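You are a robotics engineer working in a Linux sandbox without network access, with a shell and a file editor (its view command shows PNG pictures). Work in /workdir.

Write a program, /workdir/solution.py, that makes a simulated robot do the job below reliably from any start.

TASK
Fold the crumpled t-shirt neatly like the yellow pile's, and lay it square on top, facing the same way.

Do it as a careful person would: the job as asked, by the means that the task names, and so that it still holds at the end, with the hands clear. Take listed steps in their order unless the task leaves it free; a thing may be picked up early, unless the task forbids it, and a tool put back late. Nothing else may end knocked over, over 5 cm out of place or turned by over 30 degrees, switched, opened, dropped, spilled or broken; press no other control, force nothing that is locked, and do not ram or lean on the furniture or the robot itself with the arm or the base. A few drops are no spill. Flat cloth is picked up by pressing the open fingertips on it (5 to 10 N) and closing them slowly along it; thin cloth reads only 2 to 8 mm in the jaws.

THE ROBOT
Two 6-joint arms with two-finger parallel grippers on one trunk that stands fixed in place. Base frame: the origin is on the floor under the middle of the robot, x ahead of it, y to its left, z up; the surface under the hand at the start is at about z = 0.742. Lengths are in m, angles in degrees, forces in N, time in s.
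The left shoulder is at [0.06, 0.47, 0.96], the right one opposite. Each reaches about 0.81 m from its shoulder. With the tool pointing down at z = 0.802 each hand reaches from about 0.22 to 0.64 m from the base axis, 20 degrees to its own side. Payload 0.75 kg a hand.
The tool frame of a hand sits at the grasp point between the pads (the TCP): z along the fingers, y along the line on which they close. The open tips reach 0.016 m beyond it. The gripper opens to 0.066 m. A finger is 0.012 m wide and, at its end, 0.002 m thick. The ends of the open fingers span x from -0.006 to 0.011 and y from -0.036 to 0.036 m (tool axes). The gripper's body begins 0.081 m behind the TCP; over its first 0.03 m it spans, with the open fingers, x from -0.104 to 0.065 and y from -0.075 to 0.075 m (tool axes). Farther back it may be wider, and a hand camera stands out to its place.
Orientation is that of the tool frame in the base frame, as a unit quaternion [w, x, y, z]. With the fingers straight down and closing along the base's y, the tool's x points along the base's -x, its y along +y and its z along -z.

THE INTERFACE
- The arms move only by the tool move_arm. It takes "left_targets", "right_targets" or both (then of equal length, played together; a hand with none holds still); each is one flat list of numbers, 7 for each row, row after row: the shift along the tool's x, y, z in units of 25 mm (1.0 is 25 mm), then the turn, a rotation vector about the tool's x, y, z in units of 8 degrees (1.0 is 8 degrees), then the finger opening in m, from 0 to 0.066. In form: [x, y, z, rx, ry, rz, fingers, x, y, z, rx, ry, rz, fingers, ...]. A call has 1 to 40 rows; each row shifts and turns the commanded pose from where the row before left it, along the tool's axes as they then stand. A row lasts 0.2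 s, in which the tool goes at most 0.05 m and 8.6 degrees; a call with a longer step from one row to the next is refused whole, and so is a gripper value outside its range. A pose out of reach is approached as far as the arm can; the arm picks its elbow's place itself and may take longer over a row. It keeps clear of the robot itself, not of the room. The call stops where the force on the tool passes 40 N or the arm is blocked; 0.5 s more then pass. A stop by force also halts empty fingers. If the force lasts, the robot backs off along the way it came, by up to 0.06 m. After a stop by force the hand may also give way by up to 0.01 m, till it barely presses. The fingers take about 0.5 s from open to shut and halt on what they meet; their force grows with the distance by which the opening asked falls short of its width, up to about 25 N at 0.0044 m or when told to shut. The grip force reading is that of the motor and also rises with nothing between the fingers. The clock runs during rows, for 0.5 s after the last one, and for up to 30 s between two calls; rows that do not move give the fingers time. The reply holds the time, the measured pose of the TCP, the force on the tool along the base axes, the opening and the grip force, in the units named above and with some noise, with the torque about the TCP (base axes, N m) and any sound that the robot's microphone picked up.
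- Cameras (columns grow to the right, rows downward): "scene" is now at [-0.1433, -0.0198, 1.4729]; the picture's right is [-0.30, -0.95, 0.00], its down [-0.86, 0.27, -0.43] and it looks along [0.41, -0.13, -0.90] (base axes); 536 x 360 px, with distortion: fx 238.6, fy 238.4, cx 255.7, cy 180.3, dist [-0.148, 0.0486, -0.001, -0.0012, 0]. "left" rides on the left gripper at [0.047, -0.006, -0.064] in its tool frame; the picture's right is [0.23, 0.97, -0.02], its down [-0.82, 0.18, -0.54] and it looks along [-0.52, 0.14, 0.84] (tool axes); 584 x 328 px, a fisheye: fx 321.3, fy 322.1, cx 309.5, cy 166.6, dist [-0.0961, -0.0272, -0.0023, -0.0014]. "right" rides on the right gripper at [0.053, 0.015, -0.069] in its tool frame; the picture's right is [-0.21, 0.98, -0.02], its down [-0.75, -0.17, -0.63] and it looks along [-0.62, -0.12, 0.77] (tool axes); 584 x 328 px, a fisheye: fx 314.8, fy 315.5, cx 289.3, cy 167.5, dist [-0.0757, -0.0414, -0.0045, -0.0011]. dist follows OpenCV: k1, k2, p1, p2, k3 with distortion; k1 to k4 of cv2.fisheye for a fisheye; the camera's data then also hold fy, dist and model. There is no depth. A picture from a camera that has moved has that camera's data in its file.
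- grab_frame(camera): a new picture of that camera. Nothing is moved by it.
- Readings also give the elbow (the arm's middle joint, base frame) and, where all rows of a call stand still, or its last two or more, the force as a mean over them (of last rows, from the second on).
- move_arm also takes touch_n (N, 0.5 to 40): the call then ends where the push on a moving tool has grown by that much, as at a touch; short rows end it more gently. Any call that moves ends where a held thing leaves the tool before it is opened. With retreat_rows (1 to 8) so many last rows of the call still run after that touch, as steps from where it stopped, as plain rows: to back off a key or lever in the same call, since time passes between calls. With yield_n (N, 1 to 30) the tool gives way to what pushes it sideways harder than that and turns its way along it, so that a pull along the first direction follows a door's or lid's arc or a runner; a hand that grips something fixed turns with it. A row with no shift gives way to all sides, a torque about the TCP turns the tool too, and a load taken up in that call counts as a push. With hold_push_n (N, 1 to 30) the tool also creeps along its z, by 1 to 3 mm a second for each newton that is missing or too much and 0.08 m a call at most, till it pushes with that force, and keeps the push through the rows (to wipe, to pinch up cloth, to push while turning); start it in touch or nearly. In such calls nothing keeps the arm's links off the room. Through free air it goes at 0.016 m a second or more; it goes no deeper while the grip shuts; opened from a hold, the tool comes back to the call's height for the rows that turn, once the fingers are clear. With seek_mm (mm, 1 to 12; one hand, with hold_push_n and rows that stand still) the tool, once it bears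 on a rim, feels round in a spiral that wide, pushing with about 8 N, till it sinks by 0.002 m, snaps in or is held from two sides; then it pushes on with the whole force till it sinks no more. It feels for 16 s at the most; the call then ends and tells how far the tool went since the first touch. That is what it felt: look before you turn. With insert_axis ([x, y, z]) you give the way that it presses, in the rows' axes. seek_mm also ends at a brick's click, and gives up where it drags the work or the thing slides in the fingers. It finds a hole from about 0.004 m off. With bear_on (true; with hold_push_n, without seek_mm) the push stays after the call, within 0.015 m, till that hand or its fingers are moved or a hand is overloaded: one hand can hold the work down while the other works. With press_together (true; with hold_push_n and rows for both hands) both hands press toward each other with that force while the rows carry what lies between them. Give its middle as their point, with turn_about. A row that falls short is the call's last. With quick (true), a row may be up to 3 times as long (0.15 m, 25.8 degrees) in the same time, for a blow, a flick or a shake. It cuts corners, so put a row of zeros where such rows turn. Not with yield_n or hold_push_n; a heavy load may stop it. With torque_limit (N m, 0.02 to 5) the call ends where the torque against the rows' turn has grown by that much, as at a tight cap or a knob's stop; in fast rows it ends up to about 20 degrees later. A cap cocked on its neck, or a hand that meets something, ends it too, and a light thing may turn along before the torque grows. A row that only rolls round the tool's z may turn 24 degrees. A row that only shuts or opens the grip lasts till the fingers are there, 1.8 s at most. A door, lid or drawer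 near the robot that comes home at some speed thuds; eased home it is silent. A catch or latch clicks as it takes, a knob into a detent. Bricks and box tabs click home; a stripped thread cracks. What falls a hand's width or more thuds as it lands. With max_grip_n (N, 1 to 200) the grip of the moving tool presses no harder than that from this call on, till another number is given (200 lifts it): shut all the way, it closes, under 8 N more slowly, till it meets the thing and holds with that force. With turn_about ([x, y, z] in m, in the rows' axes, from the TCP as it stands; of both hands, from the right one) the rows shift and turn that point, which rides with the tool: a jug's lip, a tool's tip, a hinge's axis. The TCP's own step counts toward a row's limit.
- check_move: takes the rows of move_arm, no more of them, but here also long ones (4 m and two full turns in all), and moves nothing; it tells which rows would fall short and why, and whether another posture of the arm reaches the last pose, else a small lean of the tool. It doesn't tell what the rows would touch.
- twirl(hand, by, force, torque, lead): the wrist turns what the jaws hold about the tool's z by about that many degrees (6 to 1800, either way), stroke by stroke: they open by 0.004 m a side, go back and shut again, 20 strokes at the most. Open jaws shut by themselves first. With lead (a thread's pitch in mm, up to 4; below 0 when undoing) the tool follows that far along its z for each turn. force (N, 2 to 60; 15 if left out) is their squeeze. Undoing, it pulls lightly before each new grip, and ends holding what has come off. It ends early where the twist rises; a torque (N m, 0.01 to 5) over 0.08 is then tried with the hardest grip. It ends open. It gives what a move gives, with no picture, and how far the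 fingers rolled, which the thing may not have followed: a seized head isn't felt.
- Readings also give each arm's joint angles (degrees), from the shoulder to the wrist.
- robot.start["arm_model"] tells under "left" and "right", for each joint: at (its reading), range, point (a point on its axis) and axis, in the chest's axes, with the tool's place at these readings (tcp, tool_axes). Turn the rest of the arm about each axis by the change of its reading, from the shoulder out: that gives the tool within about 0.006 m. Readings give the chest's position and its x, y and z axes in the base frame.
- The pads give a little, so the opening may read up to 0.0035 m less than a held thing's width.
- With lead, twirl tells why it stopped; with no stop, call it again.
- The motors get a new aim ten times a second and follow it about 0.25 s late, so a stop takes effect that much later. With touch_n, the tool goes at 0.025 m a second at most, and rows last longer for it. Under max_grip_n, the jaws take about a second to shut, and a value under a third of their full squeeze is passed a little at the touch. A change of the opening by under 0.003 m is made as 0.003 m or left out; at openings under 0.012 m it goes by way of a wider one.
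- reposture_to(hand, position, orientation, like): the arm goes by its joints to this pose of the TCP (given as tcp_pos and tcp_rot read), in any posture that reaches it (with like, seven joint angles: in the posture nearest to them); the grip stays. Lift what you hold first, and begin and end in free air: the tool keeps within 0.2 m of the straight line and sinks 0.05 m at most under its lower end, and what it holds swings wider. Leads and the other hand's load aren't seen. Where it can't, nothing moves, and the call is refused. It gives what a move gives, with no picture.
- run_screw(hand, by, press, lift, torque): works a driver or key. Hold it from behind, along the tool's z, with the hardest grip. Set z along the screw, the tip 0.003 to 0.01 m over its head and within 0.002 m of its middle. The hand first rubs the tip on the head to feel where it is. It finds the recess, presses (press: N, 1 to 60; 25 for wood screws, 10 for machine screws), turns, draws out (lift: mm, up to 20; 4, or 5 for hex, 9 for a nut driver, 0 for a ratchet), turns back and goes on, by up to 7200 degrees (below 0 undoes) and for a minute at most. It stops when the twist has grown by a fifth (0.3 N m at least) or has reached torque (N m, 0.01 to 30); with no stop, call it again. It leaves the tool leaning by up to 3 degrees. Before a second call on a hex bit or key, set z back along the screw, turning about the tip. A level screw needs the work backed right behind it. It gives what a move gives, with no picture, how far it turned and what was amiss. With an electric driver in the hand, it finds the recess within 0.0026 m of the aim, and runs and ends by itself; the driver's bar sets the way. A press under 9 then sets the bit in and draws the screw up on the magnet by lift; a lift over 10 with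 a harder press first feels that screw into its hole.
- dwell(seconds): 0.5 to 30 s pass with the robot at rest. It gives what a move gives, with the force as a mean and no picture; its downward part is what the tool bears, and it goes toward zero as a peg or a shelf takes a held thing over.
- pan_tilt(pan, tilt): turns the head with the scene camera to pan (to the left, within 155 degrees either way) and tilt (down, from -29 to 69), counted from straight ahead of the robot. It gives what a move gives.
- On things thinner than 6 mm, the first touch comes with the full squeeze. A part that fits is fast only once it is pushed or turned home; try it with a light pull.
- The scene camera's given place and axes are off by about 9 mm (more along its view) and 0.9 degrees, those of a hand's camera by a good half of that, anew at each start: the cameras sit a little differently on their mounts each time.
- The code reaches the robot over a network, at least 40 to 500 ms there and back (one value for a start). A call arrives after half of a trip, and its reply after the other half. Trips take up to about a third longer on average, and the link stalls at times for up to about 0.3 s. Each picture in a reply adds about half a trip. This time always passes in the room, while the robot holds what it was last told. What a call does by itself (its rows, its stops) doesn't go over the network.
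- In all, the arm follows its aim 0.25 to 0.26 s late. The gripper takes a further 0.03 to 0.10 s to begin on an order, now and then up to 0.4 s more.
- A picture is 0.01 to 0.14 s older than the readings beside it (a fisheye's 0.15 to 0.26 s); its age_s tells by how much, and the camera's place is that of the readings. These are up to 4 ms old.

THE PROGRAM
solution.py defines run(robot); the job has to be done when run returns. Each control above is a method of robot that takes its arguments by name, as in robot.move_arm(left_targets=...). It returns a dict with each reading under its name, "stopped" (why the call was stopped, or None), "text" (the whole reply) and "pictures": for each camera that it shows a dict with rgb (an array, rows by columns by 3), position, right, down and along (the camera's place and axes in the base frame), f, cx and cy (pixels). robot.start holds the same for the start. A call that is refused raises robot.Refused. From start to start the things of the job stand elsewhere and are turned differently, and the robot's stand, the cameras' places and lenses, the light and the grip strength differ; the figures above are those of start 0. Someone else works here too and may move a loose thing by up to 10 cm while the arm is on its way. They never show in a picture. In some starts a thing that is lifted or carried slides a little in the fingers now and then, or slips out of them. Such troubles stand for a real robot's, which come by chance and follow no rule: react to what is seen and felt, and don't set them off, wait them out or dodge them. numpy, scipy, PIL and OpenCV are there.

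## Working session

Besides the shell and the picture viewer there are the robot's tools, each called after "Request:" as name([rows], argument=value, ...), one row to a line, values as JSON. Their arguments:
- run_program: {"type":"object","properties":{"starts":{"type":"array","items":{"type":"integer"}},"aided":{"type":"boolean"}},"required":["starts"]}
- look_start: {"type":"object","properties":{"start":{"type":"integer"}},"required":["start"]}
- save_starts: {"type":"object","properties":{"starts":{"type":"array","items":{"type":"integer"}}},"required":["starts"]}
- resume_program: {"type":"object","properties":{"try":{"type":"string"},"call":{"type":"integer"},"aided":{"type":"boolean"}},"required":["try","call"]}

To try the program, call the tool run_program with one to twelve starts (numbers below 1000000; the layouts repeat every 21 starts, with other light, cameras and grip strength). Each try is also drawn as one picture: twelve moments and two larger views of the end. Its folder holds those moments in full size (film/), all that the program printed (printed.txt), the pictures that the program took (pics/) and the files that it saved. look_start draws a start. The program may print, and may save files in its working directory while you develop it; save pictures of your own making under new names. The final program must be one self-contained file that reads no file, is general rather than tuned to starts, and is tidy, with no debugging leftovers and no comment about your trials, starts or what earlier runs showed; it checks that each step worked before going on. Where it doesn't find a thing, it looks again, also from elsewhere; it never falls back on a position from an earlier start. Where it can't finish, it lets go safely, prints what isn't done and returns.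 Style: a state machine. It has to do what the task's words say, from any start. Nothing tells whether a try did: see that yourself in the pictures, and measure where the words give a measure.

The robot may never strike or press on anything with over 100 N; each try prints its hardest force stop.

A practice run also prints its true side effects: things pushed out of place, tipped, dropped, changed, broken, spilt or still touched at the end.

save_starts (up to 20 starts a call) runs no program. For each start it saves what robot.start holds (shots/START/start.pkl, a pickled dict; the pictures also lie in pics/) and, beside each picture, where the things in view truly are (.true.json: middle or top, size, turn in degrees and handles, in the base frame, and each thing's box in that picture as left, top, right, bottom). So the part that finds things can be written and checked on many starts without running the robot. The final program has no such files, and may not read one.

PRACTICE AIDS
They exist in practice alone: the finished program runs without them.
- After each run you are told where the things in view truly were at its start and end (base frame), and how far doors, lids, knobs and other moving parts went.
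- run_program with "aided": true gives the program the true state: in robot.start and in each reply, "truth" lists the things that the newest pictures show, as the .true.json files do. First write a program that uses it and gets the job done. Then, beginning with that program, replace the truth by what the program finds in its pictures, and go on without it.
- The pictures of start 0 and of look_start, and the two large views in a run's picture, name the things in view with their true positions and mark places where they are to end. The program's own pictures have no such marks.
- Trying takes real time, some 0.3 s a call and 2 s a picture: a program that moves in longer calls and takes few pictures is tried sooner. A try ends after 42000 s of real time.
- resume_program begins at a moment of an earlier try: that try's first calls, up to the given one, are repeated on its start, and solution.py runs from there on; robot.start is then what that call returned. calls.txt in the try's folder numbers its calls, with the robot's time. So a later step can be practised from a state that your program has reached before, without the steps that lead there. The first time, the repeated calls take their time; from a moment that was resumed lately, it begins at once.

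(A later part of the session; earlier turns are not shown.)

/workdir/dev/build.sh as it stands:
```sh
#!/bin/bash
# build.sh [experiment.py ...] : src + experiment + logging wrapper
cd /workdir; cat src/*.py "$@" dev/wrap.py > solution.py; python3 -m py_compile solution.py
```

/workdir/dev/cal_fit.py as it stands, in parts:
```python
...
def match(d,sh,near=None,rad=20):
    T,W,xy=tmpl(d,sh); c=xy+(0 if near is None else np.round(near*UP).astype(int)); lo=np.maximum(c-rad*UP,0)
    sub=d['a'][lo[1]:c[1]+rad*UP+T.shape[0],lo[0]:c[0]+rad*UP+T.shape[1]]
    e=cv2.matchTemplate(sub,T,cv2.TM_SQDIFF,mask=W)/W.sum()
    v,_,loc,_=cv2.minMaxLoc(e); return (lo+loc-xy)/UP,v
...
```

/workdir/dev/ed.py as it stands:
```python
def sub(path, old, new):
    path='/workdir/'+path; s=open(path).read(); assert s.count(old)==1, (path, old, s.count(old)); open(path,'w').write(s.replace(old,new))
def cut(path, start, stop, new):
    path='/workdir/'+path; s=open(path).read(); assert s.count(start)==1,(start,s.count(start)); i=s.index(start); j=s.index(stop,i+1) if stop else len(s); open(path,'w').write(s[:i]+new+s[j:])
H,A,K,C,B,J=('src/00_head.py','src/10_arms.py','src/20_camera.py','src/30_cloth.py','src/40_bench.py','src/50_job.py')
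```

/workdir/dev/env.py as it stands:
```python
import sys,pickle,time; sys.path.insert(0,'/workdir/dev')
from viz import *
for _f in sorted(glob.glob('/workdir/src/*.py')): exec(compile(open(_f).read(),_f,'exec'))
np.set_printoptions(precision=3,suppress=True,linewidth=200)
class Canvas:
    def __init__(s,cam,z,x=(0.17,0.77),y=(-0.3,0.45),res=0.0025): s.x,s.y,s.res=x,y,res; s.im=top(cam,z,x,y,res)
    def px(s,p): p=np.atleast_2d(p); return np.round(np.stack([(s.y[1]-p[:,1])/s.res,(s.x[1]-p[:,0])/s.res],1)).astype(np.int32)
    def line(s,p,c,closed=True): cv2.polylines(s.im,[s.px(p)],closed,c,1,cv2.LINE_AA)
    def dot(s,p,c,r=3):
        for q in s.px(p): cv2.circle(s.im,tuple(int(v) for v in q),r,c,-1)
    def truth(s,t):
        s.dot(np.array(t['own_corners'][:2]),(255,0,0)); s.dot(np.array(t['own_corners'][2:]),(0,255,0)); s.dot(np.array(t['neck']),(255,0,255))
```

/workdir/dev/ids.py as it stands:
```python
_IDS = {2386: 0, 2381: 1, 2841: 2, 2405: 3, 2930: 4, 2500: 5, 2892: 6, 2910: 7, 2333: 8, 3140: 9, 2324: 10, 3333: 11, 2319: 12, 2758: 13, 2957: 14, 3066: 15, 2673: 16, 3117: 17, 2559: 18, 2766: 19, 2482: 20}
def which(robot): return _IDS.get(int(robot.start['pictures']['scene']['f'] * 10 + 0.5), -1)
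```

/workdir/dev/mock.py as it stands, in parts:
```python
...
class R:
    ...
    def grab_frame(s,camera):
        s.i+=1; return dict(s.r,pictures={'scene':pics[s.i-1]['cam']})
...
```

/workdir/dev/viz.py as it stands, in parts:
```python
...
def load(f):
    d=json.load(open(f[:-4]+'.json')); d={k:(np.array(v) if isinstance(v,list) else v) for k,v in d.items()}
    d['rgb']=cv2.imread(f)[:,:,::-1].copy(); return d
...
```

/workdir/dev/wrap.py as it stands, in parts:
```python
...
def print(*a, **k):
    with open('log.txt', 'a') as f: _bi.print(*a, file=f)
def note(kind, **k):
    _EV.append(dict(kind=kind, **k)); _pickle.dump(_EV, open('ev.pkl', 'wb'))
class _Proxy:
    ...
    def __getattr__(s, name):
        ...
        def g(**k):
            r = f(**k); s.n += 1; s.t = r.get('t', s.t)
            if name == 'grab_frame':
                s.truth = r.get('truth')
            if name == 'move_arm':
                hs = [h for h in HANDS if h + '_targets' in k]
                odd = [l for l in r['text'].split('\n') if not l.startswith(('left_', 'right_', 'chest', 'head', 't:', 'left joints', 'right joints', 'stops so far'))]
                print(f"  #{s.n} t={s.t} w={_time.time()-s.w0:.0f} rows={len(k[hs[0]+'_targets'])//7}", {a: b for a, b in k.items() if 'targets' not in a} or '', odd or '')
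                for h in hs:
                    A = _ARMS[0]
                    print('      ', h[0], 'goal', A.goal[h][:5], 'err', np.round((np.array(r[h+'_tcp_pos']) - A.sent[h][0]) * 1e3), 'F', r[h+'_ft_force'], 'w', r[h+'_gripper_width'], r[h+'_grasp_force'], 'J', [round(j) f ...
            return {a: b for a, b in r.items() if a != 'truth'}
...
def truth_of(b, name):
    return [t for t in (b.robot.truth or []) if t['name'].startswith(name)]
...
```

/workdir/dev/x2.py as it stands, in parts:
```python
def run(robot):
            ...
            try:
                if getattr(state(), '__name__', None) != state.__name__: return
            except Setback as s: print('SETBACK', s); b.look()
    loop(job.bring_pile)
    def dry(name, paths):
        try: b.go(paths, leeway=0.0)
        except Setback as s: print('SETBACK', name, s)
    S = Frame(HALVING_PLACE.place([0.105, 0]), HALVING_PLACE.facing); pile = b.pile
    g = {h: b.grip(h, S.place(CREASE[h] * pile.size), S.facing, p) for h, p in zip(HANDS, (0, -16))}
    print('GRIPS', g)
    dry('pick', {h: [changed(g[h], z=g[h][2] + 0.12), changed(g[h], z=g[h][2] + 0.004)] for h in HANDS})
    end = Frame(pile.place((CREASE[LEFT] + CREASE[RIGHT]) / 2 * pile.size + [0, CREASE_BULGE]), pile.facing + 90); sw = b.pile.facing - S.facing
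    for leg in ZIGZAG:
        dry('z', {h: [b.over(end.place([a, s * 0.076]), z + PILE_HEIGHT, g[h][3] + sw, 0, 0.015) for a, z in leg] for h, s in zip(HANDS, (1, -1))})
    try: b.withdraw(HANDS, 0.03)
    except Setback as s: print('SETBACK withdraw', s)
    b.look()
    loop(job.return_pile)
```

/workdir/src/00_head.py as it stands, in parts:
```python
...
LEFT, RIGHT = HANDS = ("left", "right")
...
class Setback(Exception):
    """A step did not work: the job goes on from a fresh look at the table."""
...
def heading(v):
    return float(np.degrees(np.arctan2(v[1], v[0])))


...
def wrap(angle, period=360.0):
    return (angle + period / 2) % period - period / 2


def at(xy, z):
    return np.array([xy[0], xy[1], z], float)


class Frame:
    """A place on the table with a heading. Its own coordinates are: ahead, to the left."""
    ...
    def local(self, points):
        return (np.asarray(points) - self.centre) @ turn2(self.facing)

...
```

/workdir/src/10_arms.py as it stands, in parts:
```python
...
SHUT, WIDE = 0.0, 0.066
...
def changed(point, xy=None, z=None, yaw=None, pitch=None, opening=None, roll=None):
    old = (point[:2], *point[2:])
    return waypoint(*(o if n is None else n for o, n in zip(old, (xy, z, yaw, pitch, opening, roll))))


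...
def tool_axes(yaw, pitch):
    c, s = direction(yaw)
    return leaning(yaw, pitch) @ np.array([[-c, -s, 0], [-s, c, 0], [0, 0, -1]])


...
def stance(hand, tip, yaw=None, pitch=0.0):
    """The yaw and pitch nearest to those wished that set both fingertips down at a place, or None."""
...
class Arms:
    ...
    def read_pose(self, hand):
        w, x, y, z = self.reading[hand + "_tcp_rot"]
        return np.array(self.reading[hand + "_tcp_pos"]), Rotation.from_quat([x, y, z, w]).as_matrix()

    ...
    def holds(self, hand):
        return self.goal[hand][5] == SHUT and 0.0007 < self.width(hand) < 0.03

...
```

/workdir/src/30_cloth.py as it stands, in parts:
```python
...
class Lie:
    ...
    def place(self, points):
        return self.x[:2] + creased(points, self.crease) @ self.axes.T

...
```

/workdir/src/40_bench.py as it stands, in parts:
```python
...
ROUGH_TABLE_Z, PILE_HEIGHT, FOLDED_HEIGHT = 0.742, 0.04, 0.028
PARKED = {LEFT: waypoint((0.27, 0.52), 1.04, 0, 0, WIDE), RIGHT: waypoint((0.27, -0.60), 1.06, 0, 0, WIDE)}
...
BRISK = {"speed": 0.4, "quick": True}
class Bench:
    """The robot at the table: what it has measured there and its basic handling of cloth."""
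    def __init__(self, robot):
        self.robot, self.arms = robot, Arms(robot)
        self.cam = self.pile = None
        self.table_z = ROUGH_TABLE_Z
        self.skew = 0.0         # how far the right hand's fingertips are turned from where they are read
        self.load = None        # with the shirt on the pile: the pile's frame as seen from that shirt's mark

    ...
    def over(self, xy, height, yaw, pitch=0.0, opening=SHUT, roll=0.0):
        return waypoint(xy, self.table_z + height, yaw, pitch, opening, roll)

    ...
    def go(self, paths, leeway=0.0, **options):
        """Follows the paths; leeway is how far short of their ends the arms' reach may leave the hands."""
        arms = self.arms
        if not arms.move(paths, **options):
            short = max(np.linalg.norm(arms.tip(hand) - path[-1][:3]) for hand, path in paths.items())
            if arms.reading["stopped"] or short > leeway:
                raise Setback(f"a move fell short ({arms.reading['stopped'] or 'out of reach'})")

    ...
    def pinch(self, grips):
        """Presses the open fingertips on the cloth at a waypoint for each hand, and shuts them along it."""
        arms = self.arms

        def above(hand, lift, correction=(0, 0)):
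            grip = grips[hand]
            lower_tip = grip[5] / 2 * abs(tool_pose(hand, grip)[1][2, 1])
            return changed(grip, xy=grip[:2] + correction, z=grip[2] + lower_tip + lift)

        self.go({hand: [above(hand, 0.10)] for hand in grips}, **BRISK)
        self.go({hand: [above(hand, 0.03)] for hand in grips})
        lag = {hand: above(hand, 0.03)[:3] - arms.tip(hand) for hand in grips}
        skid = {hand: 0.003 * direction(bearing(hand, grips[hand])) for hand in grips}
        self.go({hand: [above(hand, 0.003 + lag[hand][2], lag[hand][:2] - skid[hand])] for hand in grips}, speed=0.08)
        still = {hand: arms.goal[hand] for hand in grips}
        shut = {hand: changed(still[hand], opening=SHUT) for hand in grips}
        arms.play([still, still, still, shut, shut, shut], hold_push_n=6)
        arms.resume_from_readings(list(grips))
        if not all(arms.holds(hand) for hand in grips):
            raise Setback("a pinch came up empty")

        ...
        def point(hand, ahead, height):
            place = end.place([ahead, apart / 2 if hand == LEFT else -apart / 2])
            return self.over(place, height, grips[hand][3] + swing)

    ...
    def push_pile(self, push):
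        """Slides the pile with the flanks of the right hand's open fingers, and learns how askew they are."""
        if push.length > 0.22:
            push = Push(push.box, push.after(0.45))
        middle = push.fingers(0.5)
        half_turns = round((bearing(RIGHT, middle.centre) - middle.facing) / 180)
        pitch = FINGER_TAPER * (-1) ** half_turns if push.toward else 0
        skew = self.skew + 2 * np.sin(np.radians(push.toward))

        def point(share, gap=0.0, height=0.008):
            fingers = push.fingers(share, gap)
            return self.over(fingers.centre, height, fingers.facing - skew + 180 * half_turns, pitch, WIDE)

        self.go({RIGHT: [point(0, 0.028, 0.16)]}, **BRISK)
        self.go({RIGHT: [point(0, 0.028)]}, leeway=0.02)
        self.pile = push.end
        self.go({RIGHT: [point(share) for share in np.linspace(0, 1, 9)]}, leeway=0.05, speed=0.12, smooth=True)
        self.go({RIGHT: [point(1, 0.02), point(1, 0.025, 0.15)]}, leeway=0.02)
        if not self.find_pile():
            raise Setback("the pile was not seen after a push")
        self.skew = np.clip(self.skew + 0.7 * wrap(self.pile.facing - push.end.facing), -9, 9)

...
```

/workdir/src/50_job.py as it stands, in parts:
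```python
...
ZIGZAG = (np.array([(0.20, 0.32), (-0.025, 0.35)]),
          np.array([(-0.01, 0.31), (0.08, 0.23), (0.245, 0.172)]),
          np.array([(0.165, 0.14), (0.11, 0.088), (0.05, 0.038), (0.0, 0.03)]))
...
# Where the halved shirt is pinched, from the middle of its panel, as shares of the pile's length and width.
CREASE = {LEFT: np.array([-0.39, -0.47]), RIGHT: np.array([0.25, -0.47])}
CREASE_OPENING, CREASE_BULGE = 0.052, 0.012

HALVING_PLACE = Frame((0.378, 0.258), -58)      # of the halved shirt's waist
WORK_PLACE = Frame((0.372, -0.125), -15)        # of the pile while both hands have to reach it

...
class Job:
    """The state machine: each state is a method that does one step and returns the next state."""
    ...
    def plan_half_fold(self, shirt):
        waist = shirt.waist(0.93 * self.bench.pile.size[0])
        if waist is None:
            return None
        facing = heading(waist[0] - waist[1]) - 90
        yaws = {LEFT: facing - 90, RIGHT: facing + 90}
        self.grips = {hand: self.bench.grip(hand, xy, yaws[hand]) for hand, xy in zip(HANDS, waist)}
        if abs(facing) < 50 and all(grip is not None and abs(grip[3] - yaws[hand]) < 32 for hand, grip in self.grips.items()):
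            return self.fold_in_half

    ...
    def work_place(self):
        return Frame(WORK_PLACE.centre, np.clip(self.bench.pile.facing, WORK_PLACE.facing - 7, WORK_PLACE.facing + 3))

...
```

View /workdir/m1.png

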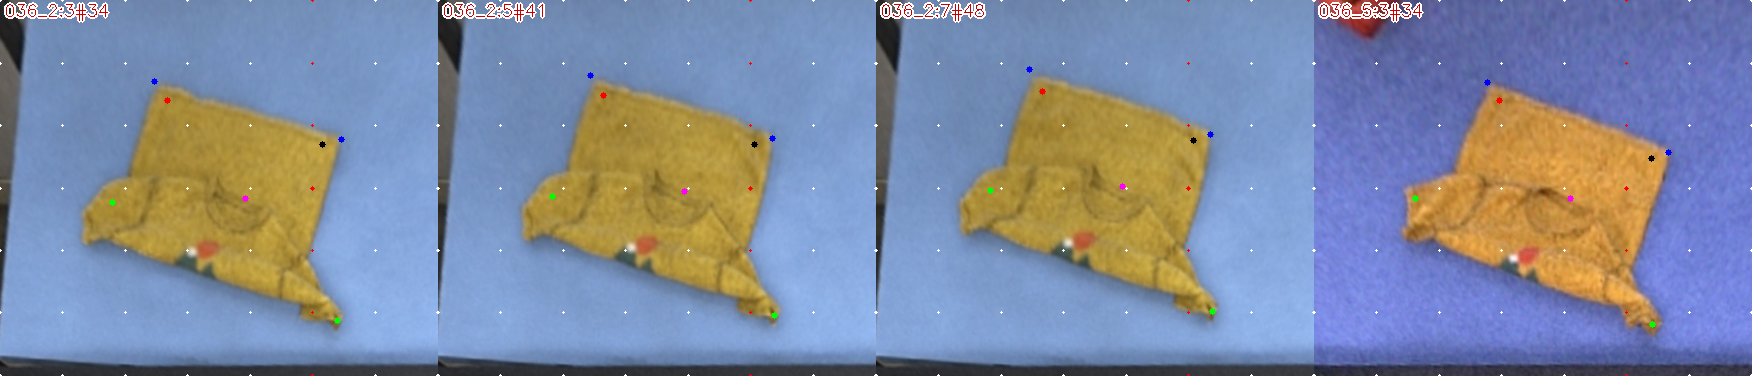

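```bash
cd /workdir && cat > dev/t14.py <<'E'
import sys,re; sys.path.insert(0,'/workdir/dev')
from env import *
R=[]
for f in sorted(glob.glob('runs/03[56]_start*/log.txt')):
    zt=pickle.load(open(f.replace('log.txt','ev.pkl'),'rb'))[1]['zt']; prev=None
    for l in open(f):
        m=re.match(r'\s+r goal \[(.*?)\] err \[(.*?)\] F \[(.*?)\] w (\S+)',l)
        if m:
            g=np.array(m[1].split(),float); e=np.array(m[2].split(),float); F=np.array(m[3].split(','),float)
            low=float(m[4])>0.06 and abs(g[2]-zt-0.008)<0.0012
            if low: R.append((np.hypot(g[0]-0.06,g[1]+0.47),e[2],F[2],bool(prev)))
            prev=low
R=np.array(R)
for k in (0,1):
  for a in np.arange(0.2,0.65,0.05):
    s=R[(R[:,0]>a)&(R[:,0]<=a+0.05)&(R[:,3]==k)]
    if len(s): print(k,round(a,2),len(s),'ez',s[:,1].mean().round(1),s[:,1].min(),s[:,1].max(),'Fz',s[:,2].mean().round(1),s[:,2].max())
E
python3 dev/t14.py; for s in 0 1 3 4 5 7 8 11 13 15 19; do echo "== $s"; sed -n '/STATE fold_onto_pile/,/STATE inspect/p' runs/036_start$s/log.txt | grep -E "^    " | awk 'NR==7||NR==8||NR==15||NR==16' | cut -c8-150; done;  sed -n '/STATE fold_onto_pile/,/STATE inspect/p' runs/036_start5/log.txt | cut -c1-170
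```

```text
0 0.2 14 ez 3.2 -3.0 8.0 Fz 0.7 1.9
0 0.25 16 ez 3.4 -3.0 9.0 Fz 0.5 1.8
0 0.3 10 ez 0.0 -7.0 4.0 Fz 0.8 3.8
0 0.35 5 ez 5.2 1.0 9.0 Fz 0.5 1.5
0 0.4 13 ez 2.1 -4.0 7.0 Fz 0.3 1.0
0 0.45 10 ez 0.6 -7.0 8.0 Fz 1.3 6.7
0 0.5 4 ez 5.5 3.0 8.0 Fz 0.8 1.5
0 0.55 31 ez 1.2 -7.0 13.0 Fz 1.7 10.0
0 0.6 6 ez 0.5 -5.0 4.0 Fz 4.8 13.8
1 0.2 1 ez -6.0 -6.0 -6.0 Fz 4.8 4.8
1 0.25 10 ez -2.2 -7.0 2.0 Fz -0.5 1.4
1 0.3 15 ez -2.5 -7.0 2.0 Fz -0.0 5.3
1 0.35 44 ez -2.0 -8.0 6.0 Fz 1.0 8.7
1 0.4 22 ez -5.1 -8.0 3.0 Fz 0.3 7.3
1 0.45 9 ez -4.2 -7.0 3.0 Fz 2.1 4.7
1 0.5 8 ez -6.2 -10.0 -3.0 Fz 1.4 3.3
== 0
l goal [  0.308   0.193   0.744 -56.279   0.   ] err [-0. -1.  2.] F [1.6, -0.7, 6.8] w 0.007 5.9 J [48, 28, 0, 114, 0, 38, -8]
r goal [  0.39    0.069   0.749 -76.279 -24.   ] err [-1.  2. -1.] F [3.3, 3.3, 7.5] w 0.007 9.2 J [53, 62, 0, 48, 23, 56, 119]
l goal [  0.262  -0.186   0.812 -13.285   0.   ] err [13.  8.  9.] F [0.3, -0.3, 0.5] w 0.0056 3.0 J [71, 60, 0, 39, 0, 53, 58]
r goal [  0.411  -0.22    0.812 -33.285   0.   ] err [ 0.  6. -3.] F [2.9, 1.3, -1.2] w 0.0048 25.4 J [36, 27, 0, 99, 1, 54, 70]
== 1
l goal [  0.302   0.206   0.745 -58.034   0.   ] err [-1.  2. -1.] F [0.0, -0.1, 6.6] w 0.0062 14.8 J [48, 26, 0, 118, 0, 36, -10]
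r goal [  0.382   0.082   0.748 -78.034 -26.   ] err [-5.  1. -3.] F [-2.0, -3.1, 7.6] w 0.0074 12.0 J [53, 62, 0, 50, 25, 53, 119]
l goal [  0.27   -0.181   0.81  -12.727   0.   ] err [ 2.  5. -6.] F [1.1, 0.4, 1.6] w 0.005 33.2 J [72, 61, 0, 39, 0, 54, 59]
r goal [  0.416  -0.215   0.81  -32.727   0.   ] err [ -2.   1. -11.] F [1.6, 2.4, -0.3] w 0.0071 11.0 J [35, 30, 0, 96, 0, 55, 68]
== 3
l goal [  0.304   0.193   0.742 -54.448   0.   ] err [-1.  1. -1.] F [0.1, 0.2, 5.9] w 0.004 33.0 J [48, 28, 0, 116, 0, 36, -7]
r goal [  0.381   0.076   0.739 -79.448 -24.   ] err [ 6. -0. 12.] F [2.1, 2.9, 8.1] w 0.005 33.2 J [53, 59, 0, 53, 22, 52, 121]
l goal [  0.27   -0.181   0.807 -12.333   0.   ] err [ 2.  5. -9.] F [0.3, -1.1, 1.0] w 0.0034 32.8 J [72, 62, 0, 39, 0, 53, 59]
r goal [  0.416  -0.214   0.807 -37.333   0.   ] err [ -3.  -1. -10.] F [2.8, 2.4, -0.7] w 0.0045 32.7 J [35, 30, 0, 97, 0, 55, 72]
== 4
l goal [  0.305   0.197   0.737 -53.606   0.   ] err [ 4. -3.  4.] F [2.7, -0.1, 7.4] w 0.0062 9.1 J [48, 28, 0, 116, 0, 36, -6]
r goal [  0.4     0.078   0.742 -83.606 -26.   ] err [-3.  4. -0.] F [-3.0, -2.3, 7.2] w 0.0062 8.2 J [52, 63, 0, 48, 23, 52, 124]
l goal [  0.267  -0.159   0.808 -24.711   0.   ] err [ 5.  6. -8.] F [1.8, -0.6, 0.7] w 0.0042 29.9 J [71, 60, 0, 41, 0, 60, 46]
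r goal [  0.404  -0.218   0.808 -54.711   0.   ] err [ -4.   1. -11.] F [1.5, 3.3, 0.7] w 0.0045 29.1 J [36, 28, 0, 101, 0, 53, 90]
== 5
l goal [  0.304   0.2     0.733 -55.759   0.   ] err [ 1. -2.  5.] F [0.3, -2.1, 6.1] w 0.0065 24.1 J [47, 28, 0, 117, 0, 35, -9]
r goal [  0.386   0.077   0.739 -80.759 -26.   ] err [-1.  5.  3.] F [0.5, 0.1, 8.2] w 0.0045 29.9 J [53, 61, 0, 52, 25, 50, 120]
l goal [  0.28   -0.184   0.803 -12.706   0.   ] err [ 2.  6. -5.] F [0.8, 0.7, 1.4] w 0.0052 21.1 J [70, 61, 0, 42, 0, 49, 58]
r goal [  0.425  -0.215   0.803 -37.706   0.   ] err [ -4.   1. -13.] F [1.5, 1.4, -0.2] w 0.0042 29.7 J [35, 31, 0, 95, 0, 55, 73]
== 7
l goal [  0.291   0.206   0.746 -57.556   0.   ] err [0. 1. 5.] F [1.0, -0.4, 7.2] w 0.0038 32.9 J [49, 24, 0, 121, 0, 36, -9]
r goal [  0.365   0.084   0.755 -77.556 -22.   ] err [ 3.  1. -4.] F [0.1, -1.0, 6.4] w 0.0066 14.2 J [55, 60, 0, 51, 20, 55, 124]
l goal [  0.267  -0.165   0.818 -21.68    0.   ] err [ 1.  2. -4.] F [1.0, -0.8, 1.1] w 0.0038 33.1 J [72, 60, 0, 39, 0, 60, 50]
r goal [  0.406  -0.22    0.818 -41.68    0.   ] err [ -4.   3. -10.] F [0.5, 2.2, 0.3] w 0.0049 32.8 J [36, 26, 0, 101, 0, 54, 77]
== 8
l goal [  0.305   0.198   0.735 -57.532   0.   ] err [ 4. -2.  1.] F [1.8, -0.4, 7.2] w 0.0071 8.8 J [47, 29, 0, 116, 0, 35, -10]
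r goal [  0.389   0.072   0.738 -77.532 -26.   ] err [-1.  4.  3.] F [1.5, 2.4, 6.8] w 0.0071 11.1 J [52, 62, 0, 52, 26, 52, 116]
l goal [  0.272  -0.178   0.803 -15.401   0.   ] err [ 3.  6. -7.] F [0.6, -0.5, 0.9] w 0.0063 5.6 J [71, 61, 0, 40, 0, 54, 55]
r goal [  0.418  -0.216   0.803 -35.401   0.   ] err [-5.  2. -9.] F [0.9, 2.1, 0.0] w 0.0065 9.1 J [36, 30, 0, 96, 0, 55, 71]
== 11
l goal [  0.294   0.197   0.753 -57.631   0.   ] err [-2. -1. -2.] F [0.8, -0.8, 6.7] w 0.0036 23.5 J [50, 24, 0, 119, 0, 37, -8]
r goal [  0.37    0.072   0.758 -72.631 -22.   ] err [ 3.  2. -1.] F [2.2, 3.2, 7.4] w 0.0081 6.7 J [54, 59, 0, 52, 21, 57, 117]
l goal [  0.273  -0.182   0.819 -14.062   0.   ] err [ 2.  4. -7.] F [0.7, -1.0, 1.3] w 0.0031 23.6 J [72, 60, 0, 41, 0, 54, 57]
r goal [  0.42   -0.215   0.819 -29.062   0.   ] err [-6. -1. -8.] F [2.0, 0.9, -1.0] w 0.0045 24.4 J [35, 28, 0, 97, 0, 57, 64]
== 13
l goal [  0.307   0.21    0.736 -58.205   0.   ] err [ 1. -1. -1.] F [1.2, -1.6, 6.8] w 0.0059 20.3 J [46, 27, 0, 119, 0, 34, -12]
r goal [  0.386   0.083   0.736 -83.205 -28.   ] err [-2.  6.  6.] F [0.7, 1.6, 8.2] w 0.0067 10.4 J [53, 60, 0, 56, 28, 46, 120]
l goal [  0.274  -0.184   0.802 -11.515   0.   ] err [ 7.  8. -6.] F [1.5, -0.6, 0.1] w 0.0059 19.7 J [71, 60, 0, 44, 0, 49, 60]
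r goal [  0.42   -0.212   0.802 -36.515   0.   ] err [ -6.   2. -11.] F [1.0, 3.1, 0.5] w 0.0044 31.1 J [36, 30, 0, 97, 0, 55, 72]
== 15
l goal [  0.292   0.195   0.736 -56.007   0.   ] err [-2.  0.  0.] F [-1.4, 0.8, 7.8] w 0.0085 8.0 J [51, 28, 0, 117, 0, 36, -6]
r goal [  0.378   0.073   0.739 -76.007 -22.   ] err [-5.  4. -6.] F [-1.0, -1.6, 7.7] w 0.0083 12.9 J [55, 65, 0, 46, 20, 57, 122]
l goal [  0.259  -0.18    0.803 -13.063   0.   ] err [14.  7.  2.] F [-0.2, 1.7, -0.4] w 0.0067 3.6 J [72, 63, 0, 35, 0, 57, 60]
r goal [  0.405  -0.211   0.803 -33.063   0.   ] err [-3.  5. -5.] F [2.3, 1.7, -1.3] w 0.0078 11.3 J [38, 29, 0, 98, 1, 53, 70]
== 19
l goal [  0.306   0.209   0.746 -58.282   0.   ] err [ 1. -2.  1.] F [0.9, -0.1, 7.3] w 0.0064 9.4 J [47, 26, 0, 117, 0, 36, -12]
r goal [  0.39    0.079   0.752 -83.282 -24.   ] err [-5.  7. -3.] F [-2.7, -3.1, 7.5] w 0.0067 11.2 J [54, 62, 0, 49, 20, 53, 127]
l goal [  0.269  -0.18    0.813 -14.877   0.   ] err [ 1.  3. -8.] F [0.1, 0.1, 0.7] w 0.0059 8.1 J [72, 63, 0, 35, 0, 57, 57]
r goal [  0.415  -0.217   0.813 -39.877   0.   ] err [ -3.   1. -13.] F [1.6, 2.6, 0.2] w 0.005 33.4 J [36, 29, 0, 98, 0, 55, 76]
STATE fold_onto_pile call 65 wall 1227
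  pinch {'left': array([  0.307,   0.197,   0.733, -55.759,   0.   ,   0.052,   0.   ]), 'right': array([  0.387,   0.079,   0.733, -80.759, -26.   ,   0.052,   0.   ])} 
  #66 t=139.9 w=1229 rows=9 {'quick': True} 
       l goal [  0.307   0.197   0.833 -55.759   0.   ] err [-4.  4. -2.] F [-1.9, 1.2, -0.2] w 0.0525 0.1 J [47, 15, 0, 114, 0, 52, -8]
       r goal [  0.387   0.079   0.833 -80.759 -26.   ] err [ -4.  -2. -12.] F [-2.9, -2.1, -0.5] w 0.0518 0.2 J [53, 54, 0, 50, 21, 61, 125]
  #67 t=141.2 w=1232 rows=2  
       l goal [  0.307   0.197   0.763 -55.759   0.   ] err [ 1. -1.  3.] F [-0.4, -0.4, 0.4] w 0.0525 0.1 J [47, 24, 0, 115, 0, 41, -9]
       r goal [  0.387   0.079   0.763 -80.759 -26.   ] err [-1.  0. -3.] F [0.5, 0.0, 1.1] w 0.0518 0.0 J [53, 59, 0, 52, 23, 53, 122]
  #68 t=142.5 w=1246 rows=2  
       l goal [  0.304   0.2     0.733 -55.759   0.   ] err [-0. -2.  5.] F [-1.0, 1.4, 7.1] w 0.0524 0.0 J [47, 28, 0, 117, 0, 36, -9]
       r goal [  0.386   0.077   0.739 -80.759 -26.   ] err [-0.  3.  4.] F [-0.4, -0.1, 6.7] w 0.0519 0.6 J [53, 61, 0, 52, 24, 50, 120]
  #69 t=145.6 w=1324 rows=6 {'hold_push_n': 6} 
       l goal [  0.304   0.2     0.733 -55.759   0.   ] err [ 1. -2.  5.] F [0.3, -2.1, 6.1] w 0.0065 24.1 J [47, 28, 0, 117, 0, 35, -9]
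       r goal [  0.386   0.077   0.739 -80.759 -26.   ] err [-1.  5.  3.] F [0.5, 0.1, 8.2] w 0.0045 29.9 J [53, 61, 0, 52, 25, 50, 120]
  #70 t=149.0 w=1409 rows=12  
       l goal [  0.322   0.011   1.093 -12.706   0.   ] err [  3.  -1. -12.] F [1.3, -0.8, -0.5] w 0.006 22.7 J [59, 34, 0, 33, 0, 103, 47]
       r goal [  0.467  -0.02    1.093 -37.706   0.   ] err [ -4.   3. -30.] F [-0.6, 0.4, -1.4] w 0.0043 29.9 J [48, 34, 0, 41, 0, 78, 85]
  #71 t=151.6 w=1464 rows=8  
       l goal [  0.275  -0.209   1.123 -12.706   0.   ] err [  5.   3. -17.] F [-0.6, 3.5, -1.3] w 0.0056 21.4 J [71, 40, 0, 37, 1, 46, 59]
       r goal [  0.42   -0.24    1.123 -37.706   0.   ] err [  1.   6. -12.] F [2.2, 1.8, 2.7] w 0.0042 29.6 J [33, 19, 0, 50, 0, 112, 70]
  #72 t=154.7 w=1538 rows=11  
       l goal [  0.329   0.045   0.945 -12.706   0.   ] err [ -2.   2. -15.] F [2.5, -3.2, -1.1] w 0.0053 20.0 J [57, 32, 0, 65, 0, 85, 44]
       r goal [  0.474   0.014   0.945 -37.706   0.   ] err [ -3.  -4. -14.] F [-4.5, -3.6, -1.9] w 0.0042 29.8 J [49, 48, 0, 37, 0, 76, 86]
  #73 t=157.6 w=1639 rows=10  
       l goal [  0.28   -0.184   0.803 -12.706   0.   ] err [ 2.  6. -5.] F [0.8, 0.7, 1.4] w 0.0052 21.1 J [70, 61, 0, 42, 0, 49, 58]
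       r goal [  0.425  -0.215   0.803 -37.706   0.   ] err [ -4.   1. -13.] F [1.5, 1.4, -0.2] w 0.0042 29.7 J [35, 31, 0, 95, 0, 55, 73]
  #74 t=159.4 w=1683 rows=3  
       l goal [  0.269  -0.152   0.864 -12.706   0.   ] err [ -2.   9. -30.] F [0.1, 0.6, -1.3] w 0.0302 0.0 J [71, 58, 0, 38, 0, 67, 58]
       r goal [  0.425  -0.215   0.873 -37.706   0.   ] err [ -5.  -3. -21.] F [-0.2, 0.4, -1.2] w 0.0302 0.1 J [35, 25, 0, 92, 0, 65, 72]
STATE inspect call 74 wall 1683
```

```bash
cd /workdir && grep -c "slipped" runs/0[23]*_start*/log.txt | grep -v ":0"; cat runs/*/log.txt | grep -E "^  #" | grep -oE "\[['\"].*" | sed -E 's/[0-9.]+/N/g' | cut -c1-170 | sort | uniq -c | sort -rn | head -24; grep -h -B3 "slipped" runs/03*_start*/log.txt | cut -c1-170 | head -30
```

```text
runs/029_start0/log.txt:4
runs/029_start1/log.txt:4
runs/029_start11/log.txt:3
runs/029_start12/log.txt:4
runs/029_start13/log.txt:3
runs/029_start19/log.txt:4
runs/029_start2/log.txt:4
runs/029_start3/log.txt:4
runs/029_start4/log.txt:4
runs/029_start5/log.txt:3
runs/029_start7/log.txt:4
runs/029_start8/log.txt:4
    188 ["stopped in row N (left hand): the force on the tool changed by as much as was asked; the commanded pose now lies on the row's line, as far along as the tool got"]
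     47 ["stopped in row N (right hand): the force on the tool changed by as much as was asked; the commanded pose now lies on the row's line, as far along as the tool got"]
      6 ['right hand out of reach, approached as far as the arm can: row N (row N: joint N at its end (N is at the shoulder); short by N m and N degrees)']
      5 ['right hand out of reach, approached as far as the arm can: row N (row N: the arm is stretched; short by N m and N degrees)']
      5 ['left hand out of reach, approached as far as the arm can: row N (row N: the arm would meet the other arm; short by N m and N degrees)']
      5 ["right hand out of reach, approached as far as the arm can: row N (row N: the arm can't take that pose from this posture; short by N m and N degrees)"]
      5 ["left hand out of reach, approached as far as the arm can: row N (row N: the arm would meet the robot's body; short by N m and N degrees)"]
      4 ['stopped in row N (right hand): the force on the tool passed its limit at N N (the readings are from after the stop); the commanded pose is now the measured one']
      4 ['right hand out of reach, approached as far as the arm can: row N (row N: the arm would meet the other arm; short by N m and N degrees)']
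      3 ['stopped in row N (left hand): the arm was blocked (arm near the other arm); the commanded pose is now the measured one']
      2 ["right hand out of reach, approached as far as the arm can: row N (row N: the arm would meet the robot's body; short by N m and N degrees)"]
      1 ['left hand out of reach, approached as far as the arm can: row N (row N: the arm would meet the other arm; short by N m and N degrees)', 'right hand out of reach, approa
```

```bash
cd /workdir && python3 - <<'E'
import sys; sys.path.insert(0,'/workdir/dev')
from ed import *
sub(J,'HALVING_PLACE = Frame((0.378, 0.258), -58) ','HALVING_PLACE = Frame((0.398, 0.230), -70) ')
sub(J,'WORK_PLACE = Frame((0.372, -0.125), -15) ','WORK_PLACE = Frame((0.378, -0.127), -14) ')
sub(J,'WORK_PLACE.facing - 7, WORK_PLACE.facing + 3','WORK_PLACE.facing - 3, WORK_PLACE.facing + 3')
sub(J,'0.93 * self.bench.pile.size[0]','0.95 * self.bench.pile.size[0]')
sub(J,'zip(HANDS, (0, -16))','zip(HANDS, (0, -26))')
sub(J,'CREASE = {LEFT: np.array([-0.39, -0.47]), RIGHT: np.array([0.25, -0.47])}','CREASE = {LEFT: np.array([-0.39, -0.52]), RIGHT: np.array([0.26, -0.48])}')
sub(J,'''        end = Frame(pile.place((CREASE[LEFT] + CREASE[RIGHT]) / 2 * pile.size + [0, CREASE_BULGE]), pile.facing + 90)
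''','''        left, right = (pile.place(CREASE[hand] * pile.size + [0, CREASE_BULGE]) for hand in HANDS)
        end = Frame((left + right) / 2, heading(left - right) - 90)
''')
sub(B,'def point(share, gap=0.0, height=0.008):','def point(share, gap=0.0, height=0.014):')
sub(B,"self.go({RIGHT: [point(0, 0.028)]}, leeway=0.02)","self.go({RIGHT: [point(0, 0.028, 0.01)]}, leeway=0.02)")
sub(B,'''        arms = self.arms

        def above(hand''','''        arms = self.arms
        # A hand that is truly tilted touches with one fingertip only, so after an empty pinch it is rolled a little.
        grips = {hand: changed(grip, roll=(0, 6, -6)[self.empties[hand] % 3]) for hand, grip in grips.items()}

        def above(hand''')
sub(B,'''        if not all(arms.holds(hand) for hand in grips):
            raise Setback("a pinch''','''        for hand in grips:
            self.empties[hand] = 0 if arms.holds(hand) else self.empties[hand] + 1
        if not all(arms.holds(hand) for hand in grips):
            raise Setback("a pinch''')
sub(B,'''        self.skew = 0.0  ''','''        self.empties = dict.fromkeys(HANDS, 0)
        self.skew = 0.0  ''')
sub('dev/wrap.py',"'F', r[h+'_ft_force'], 'w'","'F', r[h+'_ft_force'], 'M', np.round(A.read_pose(h)[1].T @ r[h+'_moment'], 2).tolist(), 'w'")
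E
cat > dev/close.py <<'E'
def closeups(b, tag):
    p = b.pile; shots = []
    try:
        b.go({LEFT: [changed(b.arms.goal[LEFT], z=max(b.arms.goal[LEFT][2], b.table_z + 0.14)), changed(PARKED[LEFT])]}, **BRISK)
        for u in (-0.035, 0.035):
            b.go({RIGHT: [changed(b.arms.goal[RIGHT], z=b.table_z + 0.27), b.over(p.place([u, 0.0]), 0.27, p.facing - 90, -38, WIDE)]}, leeway=0.1, **BRISK)
            b.robot.dwell(seconds=0.5)
            shots.append(b.robot.grab_frame(camera='right')['pictures']['right'])
        t = truth_of(b, 'yellow souv')
        if t: print('TOP', tag, round(t[0]['top_z'] - b.table_z - 0.042, 3), round(t[0]['centre'][2] - b.table_z - 0.042, 3), np.round(p.local(np.array(t[0]['corners'])[:, :2]) * 1000).astype(int).tolist())
        note('stereo', tag=tag, shots=shots, pile=(p.centre, p.facing, p.size), zt=b.table_z, truth=b.robot.truth)
    except Setback as s: print('SETBACK closeup', s)
def spread_ridge(b):
    p = b.pile; H = PILE_HEIGHT
    for k, u in enumerate((0.06, -0.015, -0.088)):
        xy = p.place([u, -0.068])
        b.go({RIGHT: [b.over(xy, H + 0.07, p.facing, 0, 0.013)]}, **(BRISK if k == 0 else {}))
        b.go({RIGHT: [b.over(xy, H + 0.016, p.facing, 0, 0.013)] + [b.over(xy, H + 0.016, p.facing, 0, w) for w in (0.013, 0.013, 0.055)] + [b.over(xy, H + 0.07, p.facing, 0, 0.055)]})
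def stroke_ridge(b, h=0.028):
    p = b.pile; H = PILE_HEIGHT
    for k, u in enumerate((0.045, -0.06)):
        P = lambda v, z: b.over(p.place([u, v]), H + z, p.facing + 90, 25, 0.05)
        b.go({RIGHT: [P(-0.02, 0.075)]}, **(BRISK if k == 0 else {}))
        b.go({RIGHT: [P(-0.025, h), P(-0.105, h), P(-0.11, 0.075)]}, speed=0.14)
SMOOTH = []
_ins = Job.inspect
def inspect(self):
    b = self.bench; closeups(b, 'raw')
    for f in SMOOTH:
        try: f(b)
        except Setback as s: print('SETBACK smooth', s)
        closeups(b, f.__name__)
    _ins(self)
Job.inspect = inspect
E
cat > dev/x1.py <<'E'
LIMITS = dict(draw_out=0, spread=1, spread_by_hem=4, fold_onto_pile=2, fold_in_half=3, recover=4, open_heap=2)
_r0 = run
def run(robot):
    s = which(robot)
    ZIGZAG[1][-1, 0] = 0.24
    if s in (0, 2, 5, 12): SMOOTH[:] = [spread_ridge, stroke_ridge]
    elif s in (1, 4, 7, 13): SMOOTH[:] = [stroke_ridge, spread_ridge]
    else:
        SMOOTH[:] = [stroke_ridge]
        ZIGZAG[2][-1] = (0.008, 0.02)
        lg = Bench.let_go
        def let_go(b, opening=0.04):
            if b.arms.goal[RIGHT][1] < -0.15 and b.arms.goal[LEFT][1] < -0.1: opening = 0.06
            lg(b, opening)
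        Bench.let_go = let_go
    _r0(robot)
E
dev/build.sh dev/ids.py dev/close.py dev/x1.py
python3 - <<'E'
import sys; sys.path.insert(0,'/workdir/dev')
from env import *
for du,df in ((0,0),(-0.01,4),(-0.015,6)):
    S=Frame(HALVING_PLACE.place([0.1+du,0]),HALVING_PLACE.facing+df)
    for h,p in zip(HANDS,(0,-26)):
        xy=S.place(CREASE[h]*[0.229,0.189]); print(h,xy,S.facing,stance(h,at(xy,0.733),S.facing,p))
R=tool_axes(-104,-38); print(R@np.array([-0.62,-0.12,0.77]))
E
```

```text
left [0.309 0.186] -70.0 (np.float64(-70.0), np.float64(0.0))
right [0.367 0.049] -70.0 (np.float64(-70.0), np.float64(-26.0))
left [0.303 0.187] -66.0 (np.float64(-66.0), np.float64(0.0))
right [0.37  0.054] -66.0 (np.float64(-66.0), np.float64(-26.0))
left [0.3   0.187] -64.0 (np.float64(-64.0), np.float64(0.0))
right [0.372 0.057] -64.0 (np.float64(-64.0), np.float64(-26.0))
[-0.12   0.015 -0.988]
```

Request:
run_program(starts=[0,1,2,3,4,5,7,8,11,12,13,15], aided=true)

```text
start 0: the program ran to its end; ended at 186 s after 107 calls; force stops 0; side effects: gr tees was pushed out of place; picture: runs/037_start0/film.png
truly, at the start (base frame, m): yellow souvenir t-shirt middle [0.412, 0.068, 0.77], its own corners (two of the hem, then the upper outer ends) [[0.347, 0.073, 0.744], [0.392, -0.007, 0.744], [0.427, -0.027, 0.743], [0.352, 0.14, 0.743]], the middle of its top edge [0.514, 0.068, 0.744], 20% lying open; folded yellow t-shirt middle [0.323, -0.268, 0.773], turned -83.0 degrees; folded yellow t-shirt middle [0.335, -0.26, 0.752], turned -86.0 degrees
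truly, at the end (base frame, m): yellow souvenir t-shirt middle [0.352, -0.141, 0.795], its own corners (two of the hem, then the upper outer ends) [[0.417, -0.159, 0.791], [0.418, -0.185, 0.789], [0.398, -0.116, 0.794], [0.367, -0.182, 0.785]], the middle of its top edge [0.475, -0.15, 0.785], 29% lying open

start 1: the program ran to its end; ended at 195 s after 107 calls; force stops 0; side effects: gr tees was pushed out of place; picture: runs/037_start1/film.png
truly, at the start (base frame, m): yellow souvenir t-shirt middle [0.494, 0.022, 0.767], its own corners (two of the hem, then the upper outer ends) [[0.432, 0.045, 0.741], [0.454, -0.044, 0.741], [0.482, -0.074, 0.74], [0.456, 0.108, 0.74]], the middle of its top edge [0.592, -0.006, 0.741], 20% lying open; folded yellow t-shirt middle [0.505, -0.301, 0.77], turned -95.0 degrees; folded yellow t-shirt middle [0.515, -0.304, 0.749], turned -98.0 degrees
truly, at the end (base frame, m): yellow souvenir t-shirt middle [0.369, -0.147, 0.791], its own corners (two of the hem, then the upper outer ends) [[0.464, -0.123, 0.782], [0.439, -0.194, 0.791], [0.389, -0.12, 0.796], [0.401, -0.159, 0.782]], the middle of its top edge [0.477, -0.186, 0.785], 29% lying open

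start 2: the program ran to its end; ended at 227 s after 127 calls; force stops 0; side effects: gr tees was pushed out of place; picture: runs/037_start2/film.png
truly, at the start (base frame, m): yellow souvenir t-shirt middle [0.459, -0.115, 0.768], its own corners (two of the hem, then the upper outer ends) [[0.394, -0.113, 0.741], [0.443, -0.19, 0.741], [0.479, -0.209, 0.741], [0.396, -0.045, 0.741]], the middle of its top edge [0.561, -0.11, 0.741], 20% lying open; folded yellow t-shirt middle [0.445, -0.505, 0.771], turned -88.0 degrees; folded yellow t-shirt middle [0.458, -0.496, 0.75], turned -90.0 degrees
truly, at the end (base frame, m): yellow souvenir t-shirt middle [0.321, -0.142, 0.79], its own corners (two of the hem, then the upper outer ends) [[0.305, -0.186, 0.786], [0.321, -0.092, 0.793], [0.374, -0.111, 0.788], [0.335, -0.192, 0.782]], the middle of its top edge [0.457, -0.152, 0.783], 30% lying open

start 3: the program ran to its end; ended at 164 s after 100 calls; force stops 0; side effects: gr tees was pushed out of place; picture: runs/037_start3/film.png
truly, at the start (base frame, m): yellow souvenir t-shirt middle [0.492, -0.047, 0.765], its own corners (two of the hem, then the upper outer ends) [[0.428, -0.035, 0.739], [0.464, -0.119, 0.739], [0.496, -0.144, 0.738], [0.441, 0.031, 0.738]], the middle of its top edge [0.593, -0.059, 0.739], 21% lying open
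truly, at the end (base frame, m): yellow souvenir t-shirt middle [0.362, -0.167, 0.788], its own corners (two of the hem, then the upper outer ends) [[0.441, -0.161, 0.78], [0.408, -0.212, 0.785], [0.388, -0.134, 0.794], [0.387, -0.177, 0.78]], the middle of its top edge [0.472, -0.202, 0.784], 26% lying open

start 4: the program ran to its end; ended at 191 s after 108 calls; force stops 0; side effects: gr tees was pushed out of place; picture: runs/037_start4/film.png
truly, at the start (base frame, m): yellow souvenir t-shirt middle [0.408, -0.011, 0.765], its own corners (two of the hem, then the upper outer ends) [[0.357, 0.03, 0.739], [0.35, -0.061, 0.739], [0.367, -0.098, 0.738], [0.4, 0.082, 0.738]], the middle of its top edge [0.493, -0.068, 0.739], 20% lying open; folded yellow t-shirt middle [0.351, -0.306, 0.768], turned -118.0 degrees; folded yellow t-shirt middle [0.359, -0.303, 0.747], turned -121.0 degrees
truly, at the end (base frame, m): yellow souvenir t-shirt middle [0.361, -0.137, 0.79], its own corners (two of the hem, then the upper outer ends) [[0.457, -0.155, 0.78], [0.44, -0.211, 0.781], [0.398, -0.116, 0.792], [0.384, -0.171, 0.779]], the middle of its top edge [0.46, -0.174, 0.783], 29% lying open

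start 5: the program ran to its end; ended at 252 s after 125 calls; force stops 0; side effects: gr tees was pushed out of place; picture: runs/037_start5/film.png
truly, at the start (base frame, m): yellow souvenir t-shirt middle [0.392, -0.124, 0.76], its own corners (two of the hem, then the upper outer ends) [[0.342, -0.082, 0.734], [0.333, -0.174, 0.734], [0.35, -0.211, 0.733], [0.385, -0.031, 0.733]], the middle of its top edge [0.476, -0.182, 0.734], 21% lying open; folded yellow t-shirt middle [0.386, -0.427, 0.763], turned -93.0 degrees; folded yellow t-shirt middle [0.396, -0.427, 0.742], turned -96.0 degrees
truly, at the end (base frame, m): yellow souvenir t-shirt middle [0.352, -0.132, 0.785], its own corners (two of the hem, then the upper outer ends) [[0.428, -0.149, 0.775], [0.395, -0.223, 0.786], [0.38, -0.101, 0.783], [0.382, -0.17, 0.775]], the middle of its top edge [0.456, -0.179, 0.778], 29% lying open

start 7: the program ran to its end; ended at 182 s after 113 calls; force stops 0; side effects: gr tees was pushed out of place; picture: runs/037_start7/film.png
truly, at the start (base frame, m): yellow souvenir t-shirt middle [0.469, 0.124, 0.776], its own corners (two of the hem, then the upper outer ends) [[0.408, 0.147, 0.749], [0.429, 0.057, 0.749], [0.457, 0.028, 0.749], [0.432, 0.209, 0.749]], the middle of its top edge [0.567, 0.095, 0.749], 20% lying open
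truly, at the end (base frame, m): yellow souvenir t-shirt middle [0.362, -0.128, 0.803], its own corners (two of the hem, then the upper outer ends) [[0.427, -0.169, 0.798], [0.423, -0.194, 0.795], [0.374, -0.102, 0.805], [0.405, -0.16, 0.79]], the middle of its top edge [0.468, -0.182, 0.791], 29% lying open

start 8: the program ran to its end; ended at 170 s after 94 calls; force stops 0; side effects: gr tees was pushed out of place; picture: runs/037_start8/film.png
truly, at the start (base frame, m): yellow souvenir t-shirt middle [0.403, 0.071, 0.76], its own corners (two of the hem, then the upper outer ends) [[0.339, 0.062, 0.734], [0.4, -0.006, 0.734], [0.439, -0.019, 0.733], [0.33, 0.129, 0.733]], the middle of its top edge [0.503, 0.092, 0.734], 20% lying open; folded yellow t-shirt middle [0.424, -0.266, 0.763], turned -56.0 degrees; folded yellow t-shirt middle [0.429, -0.261, 0.742], turned -59.0 degrees
truly, at the end (base frame, m): yellow souvenir t-shirt middle [0.369, -0.147, 0.785], its own corners (two of the hem, then the upper outer ends) [[0.45, -0.153, 0.775], [0.434, -0.203, 0.778], [0.387, -0.12, 0.784], [0.404, -0.179, 0.775]], the middle of its top edge [0.476, -0.193, 0.776], 29% lying open

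start 11: the program ran to its end; ended at 182 s after 100 calls; force stops 0; side effects: gr tees was pushed out of place; picture: runs/037_start11/film.png
truly, at the start (base frame, m): yellow souvenir t-shirt middle [0.437, -0.104, 0.776], its own corners (two of the hem, then the upper outer ends) [[0.372, -0.097, 0.75], [0.414, -0.178, 0.75], [0.449, -0.2, 0.749], [0.38, -0.03, 0.749]], the middle of its top edge [0.538, -0.108, 0.75], 21% lying open; folded yellow t-shirt middle [0.47, -0.344, 0.779], turned -95.0 degrees; folded yellow t-shirt middle [0.48, -0.346, 0.758], turned -98.0 degrees
truly, at the end (base frame, m): yellow souvenir t-shirt middle [0.365, -0.142, 0.802], its own corners (two of the hem, then the upper outer ends) [[0.435, -0.161, 0.794], [0.429, -0.194, 0.795], [0.395, -0.11, 0.802], [0.383, -0.182, 0.791]], the middle of its top edge [0.478, -0.173, 0.791], 27% lying open

start 12: the program ran to its end; ended at 198 s after 114 calls; force stops 0; side effects: gr tees was pushed out of place; picture: runs/037_start12/film.png
truly, at the start (base frame, m): yellow souvenir t-shirt middle [0.426, -0.182, 0.767], its own corners (two of the hem, then the upper outer ends) [[0.369, -0.15, 0.741], [0.377, -0.242, 0.741], [0.4, -0.275, 0.74], [0.402, -0.092, 0.74]], the middle of its top edge [0.518, -0.225, 0.741], 20% lying open; folded yellow t-shirt middle [0.4, -0.508, 0.771], turned -92.0 degrees; folded yellow t-shirt middle [0.412, -0.503, 0.749], turned -94.0 degrees
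truly, at the end (base frame, m): yellow souvenir t-shirt middle [0.354, -0.163, 0.789], its own corners (two of the hem, then the upper outer ends) [[0.447, -0.145, 0.783], [0.403, -0.244, 0.782], [0.378, -0.14, 0.794], [0.385, -0.171, 0.782]], the middle of its top edge [0.463, -0.189, 0.786], 28% lying open

start 13: the program ran to its end; ended at 180 s after 107 calls; force stops 0; side effects: gr tees was pushed out of place; picture: runs/037_start13/film.png
truly, at the start (base frame, m): yellow souvenir t-shirt middle [0.305, 0.049, 0.759], its own corners (two of the hem, then the upper outer ends) [[0.244, 0.071, 0.733], [0.266, -0.018, 0.733], [0.295, -0.047, 0.733], [0.267, 0.134, 0.733]], the middle of its top edge [0.404, 0.022, 0.733], 20% lying open; folded yellow t-shirt middle [0.463, -0.258, 0.763], turned -100.0 degrees; folded yellow t-shirt middle [0.473, -0.259, 0.741], turned -102.0 degrees
truly, at the end (base frame, m): yellow souvenir t-shirt middle [0.359, -0.178, 0.778], its own corners (two of the hem, then the upper outer ends) [[0.423, -0.174, 0.775], [0.385, -0.221, 0.786], [0.382, -0.16, 0.79], [0.372, -0.169, 0.774]], the middle of its top edge [0.475, -0.219, 0.776], 28% lying open

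start 15: the program ran to its end; ended at 169 s after 100 calls; force stops 0; side effects: gr tees was pushed out of place; picture: runs/037_start15/film.png
truly, at the start (base frame, m): yellow souvenir t-shirt middle [0.442, 0.008, 0.761], its own corners (two of the hem, then the upper outer ends) [[0.378, 0.022, 0.734], [0.412, -0.063, 0.734], [0.444, -0.089, 0.734], [0.393, 0.087, 0.734]], the middle of its top edge [0.543, -0.007, 0.734], 20% lying open; folded yellow t-shirt middle [0.329, -0.289, 0.764], turned -71.0 degrees; folded yellow t-shirt middle [0.338, -0.28, 0.743], turned -74.0 degrees
truly, at the end (base frame, m): yellow souvenir t-shirt middle [0.361, -0.127, 0.788], its own corners (two of the hem, then the upper outer ends) [[0.436, -0.164, 0.778], [0.417, -0.184, 0.786], [0.385, -0.097, 0.784], [0.383, -0.182, 0.775]], the middle of its top edge [0.472, -0.146, 0.776], 25% lying open
```

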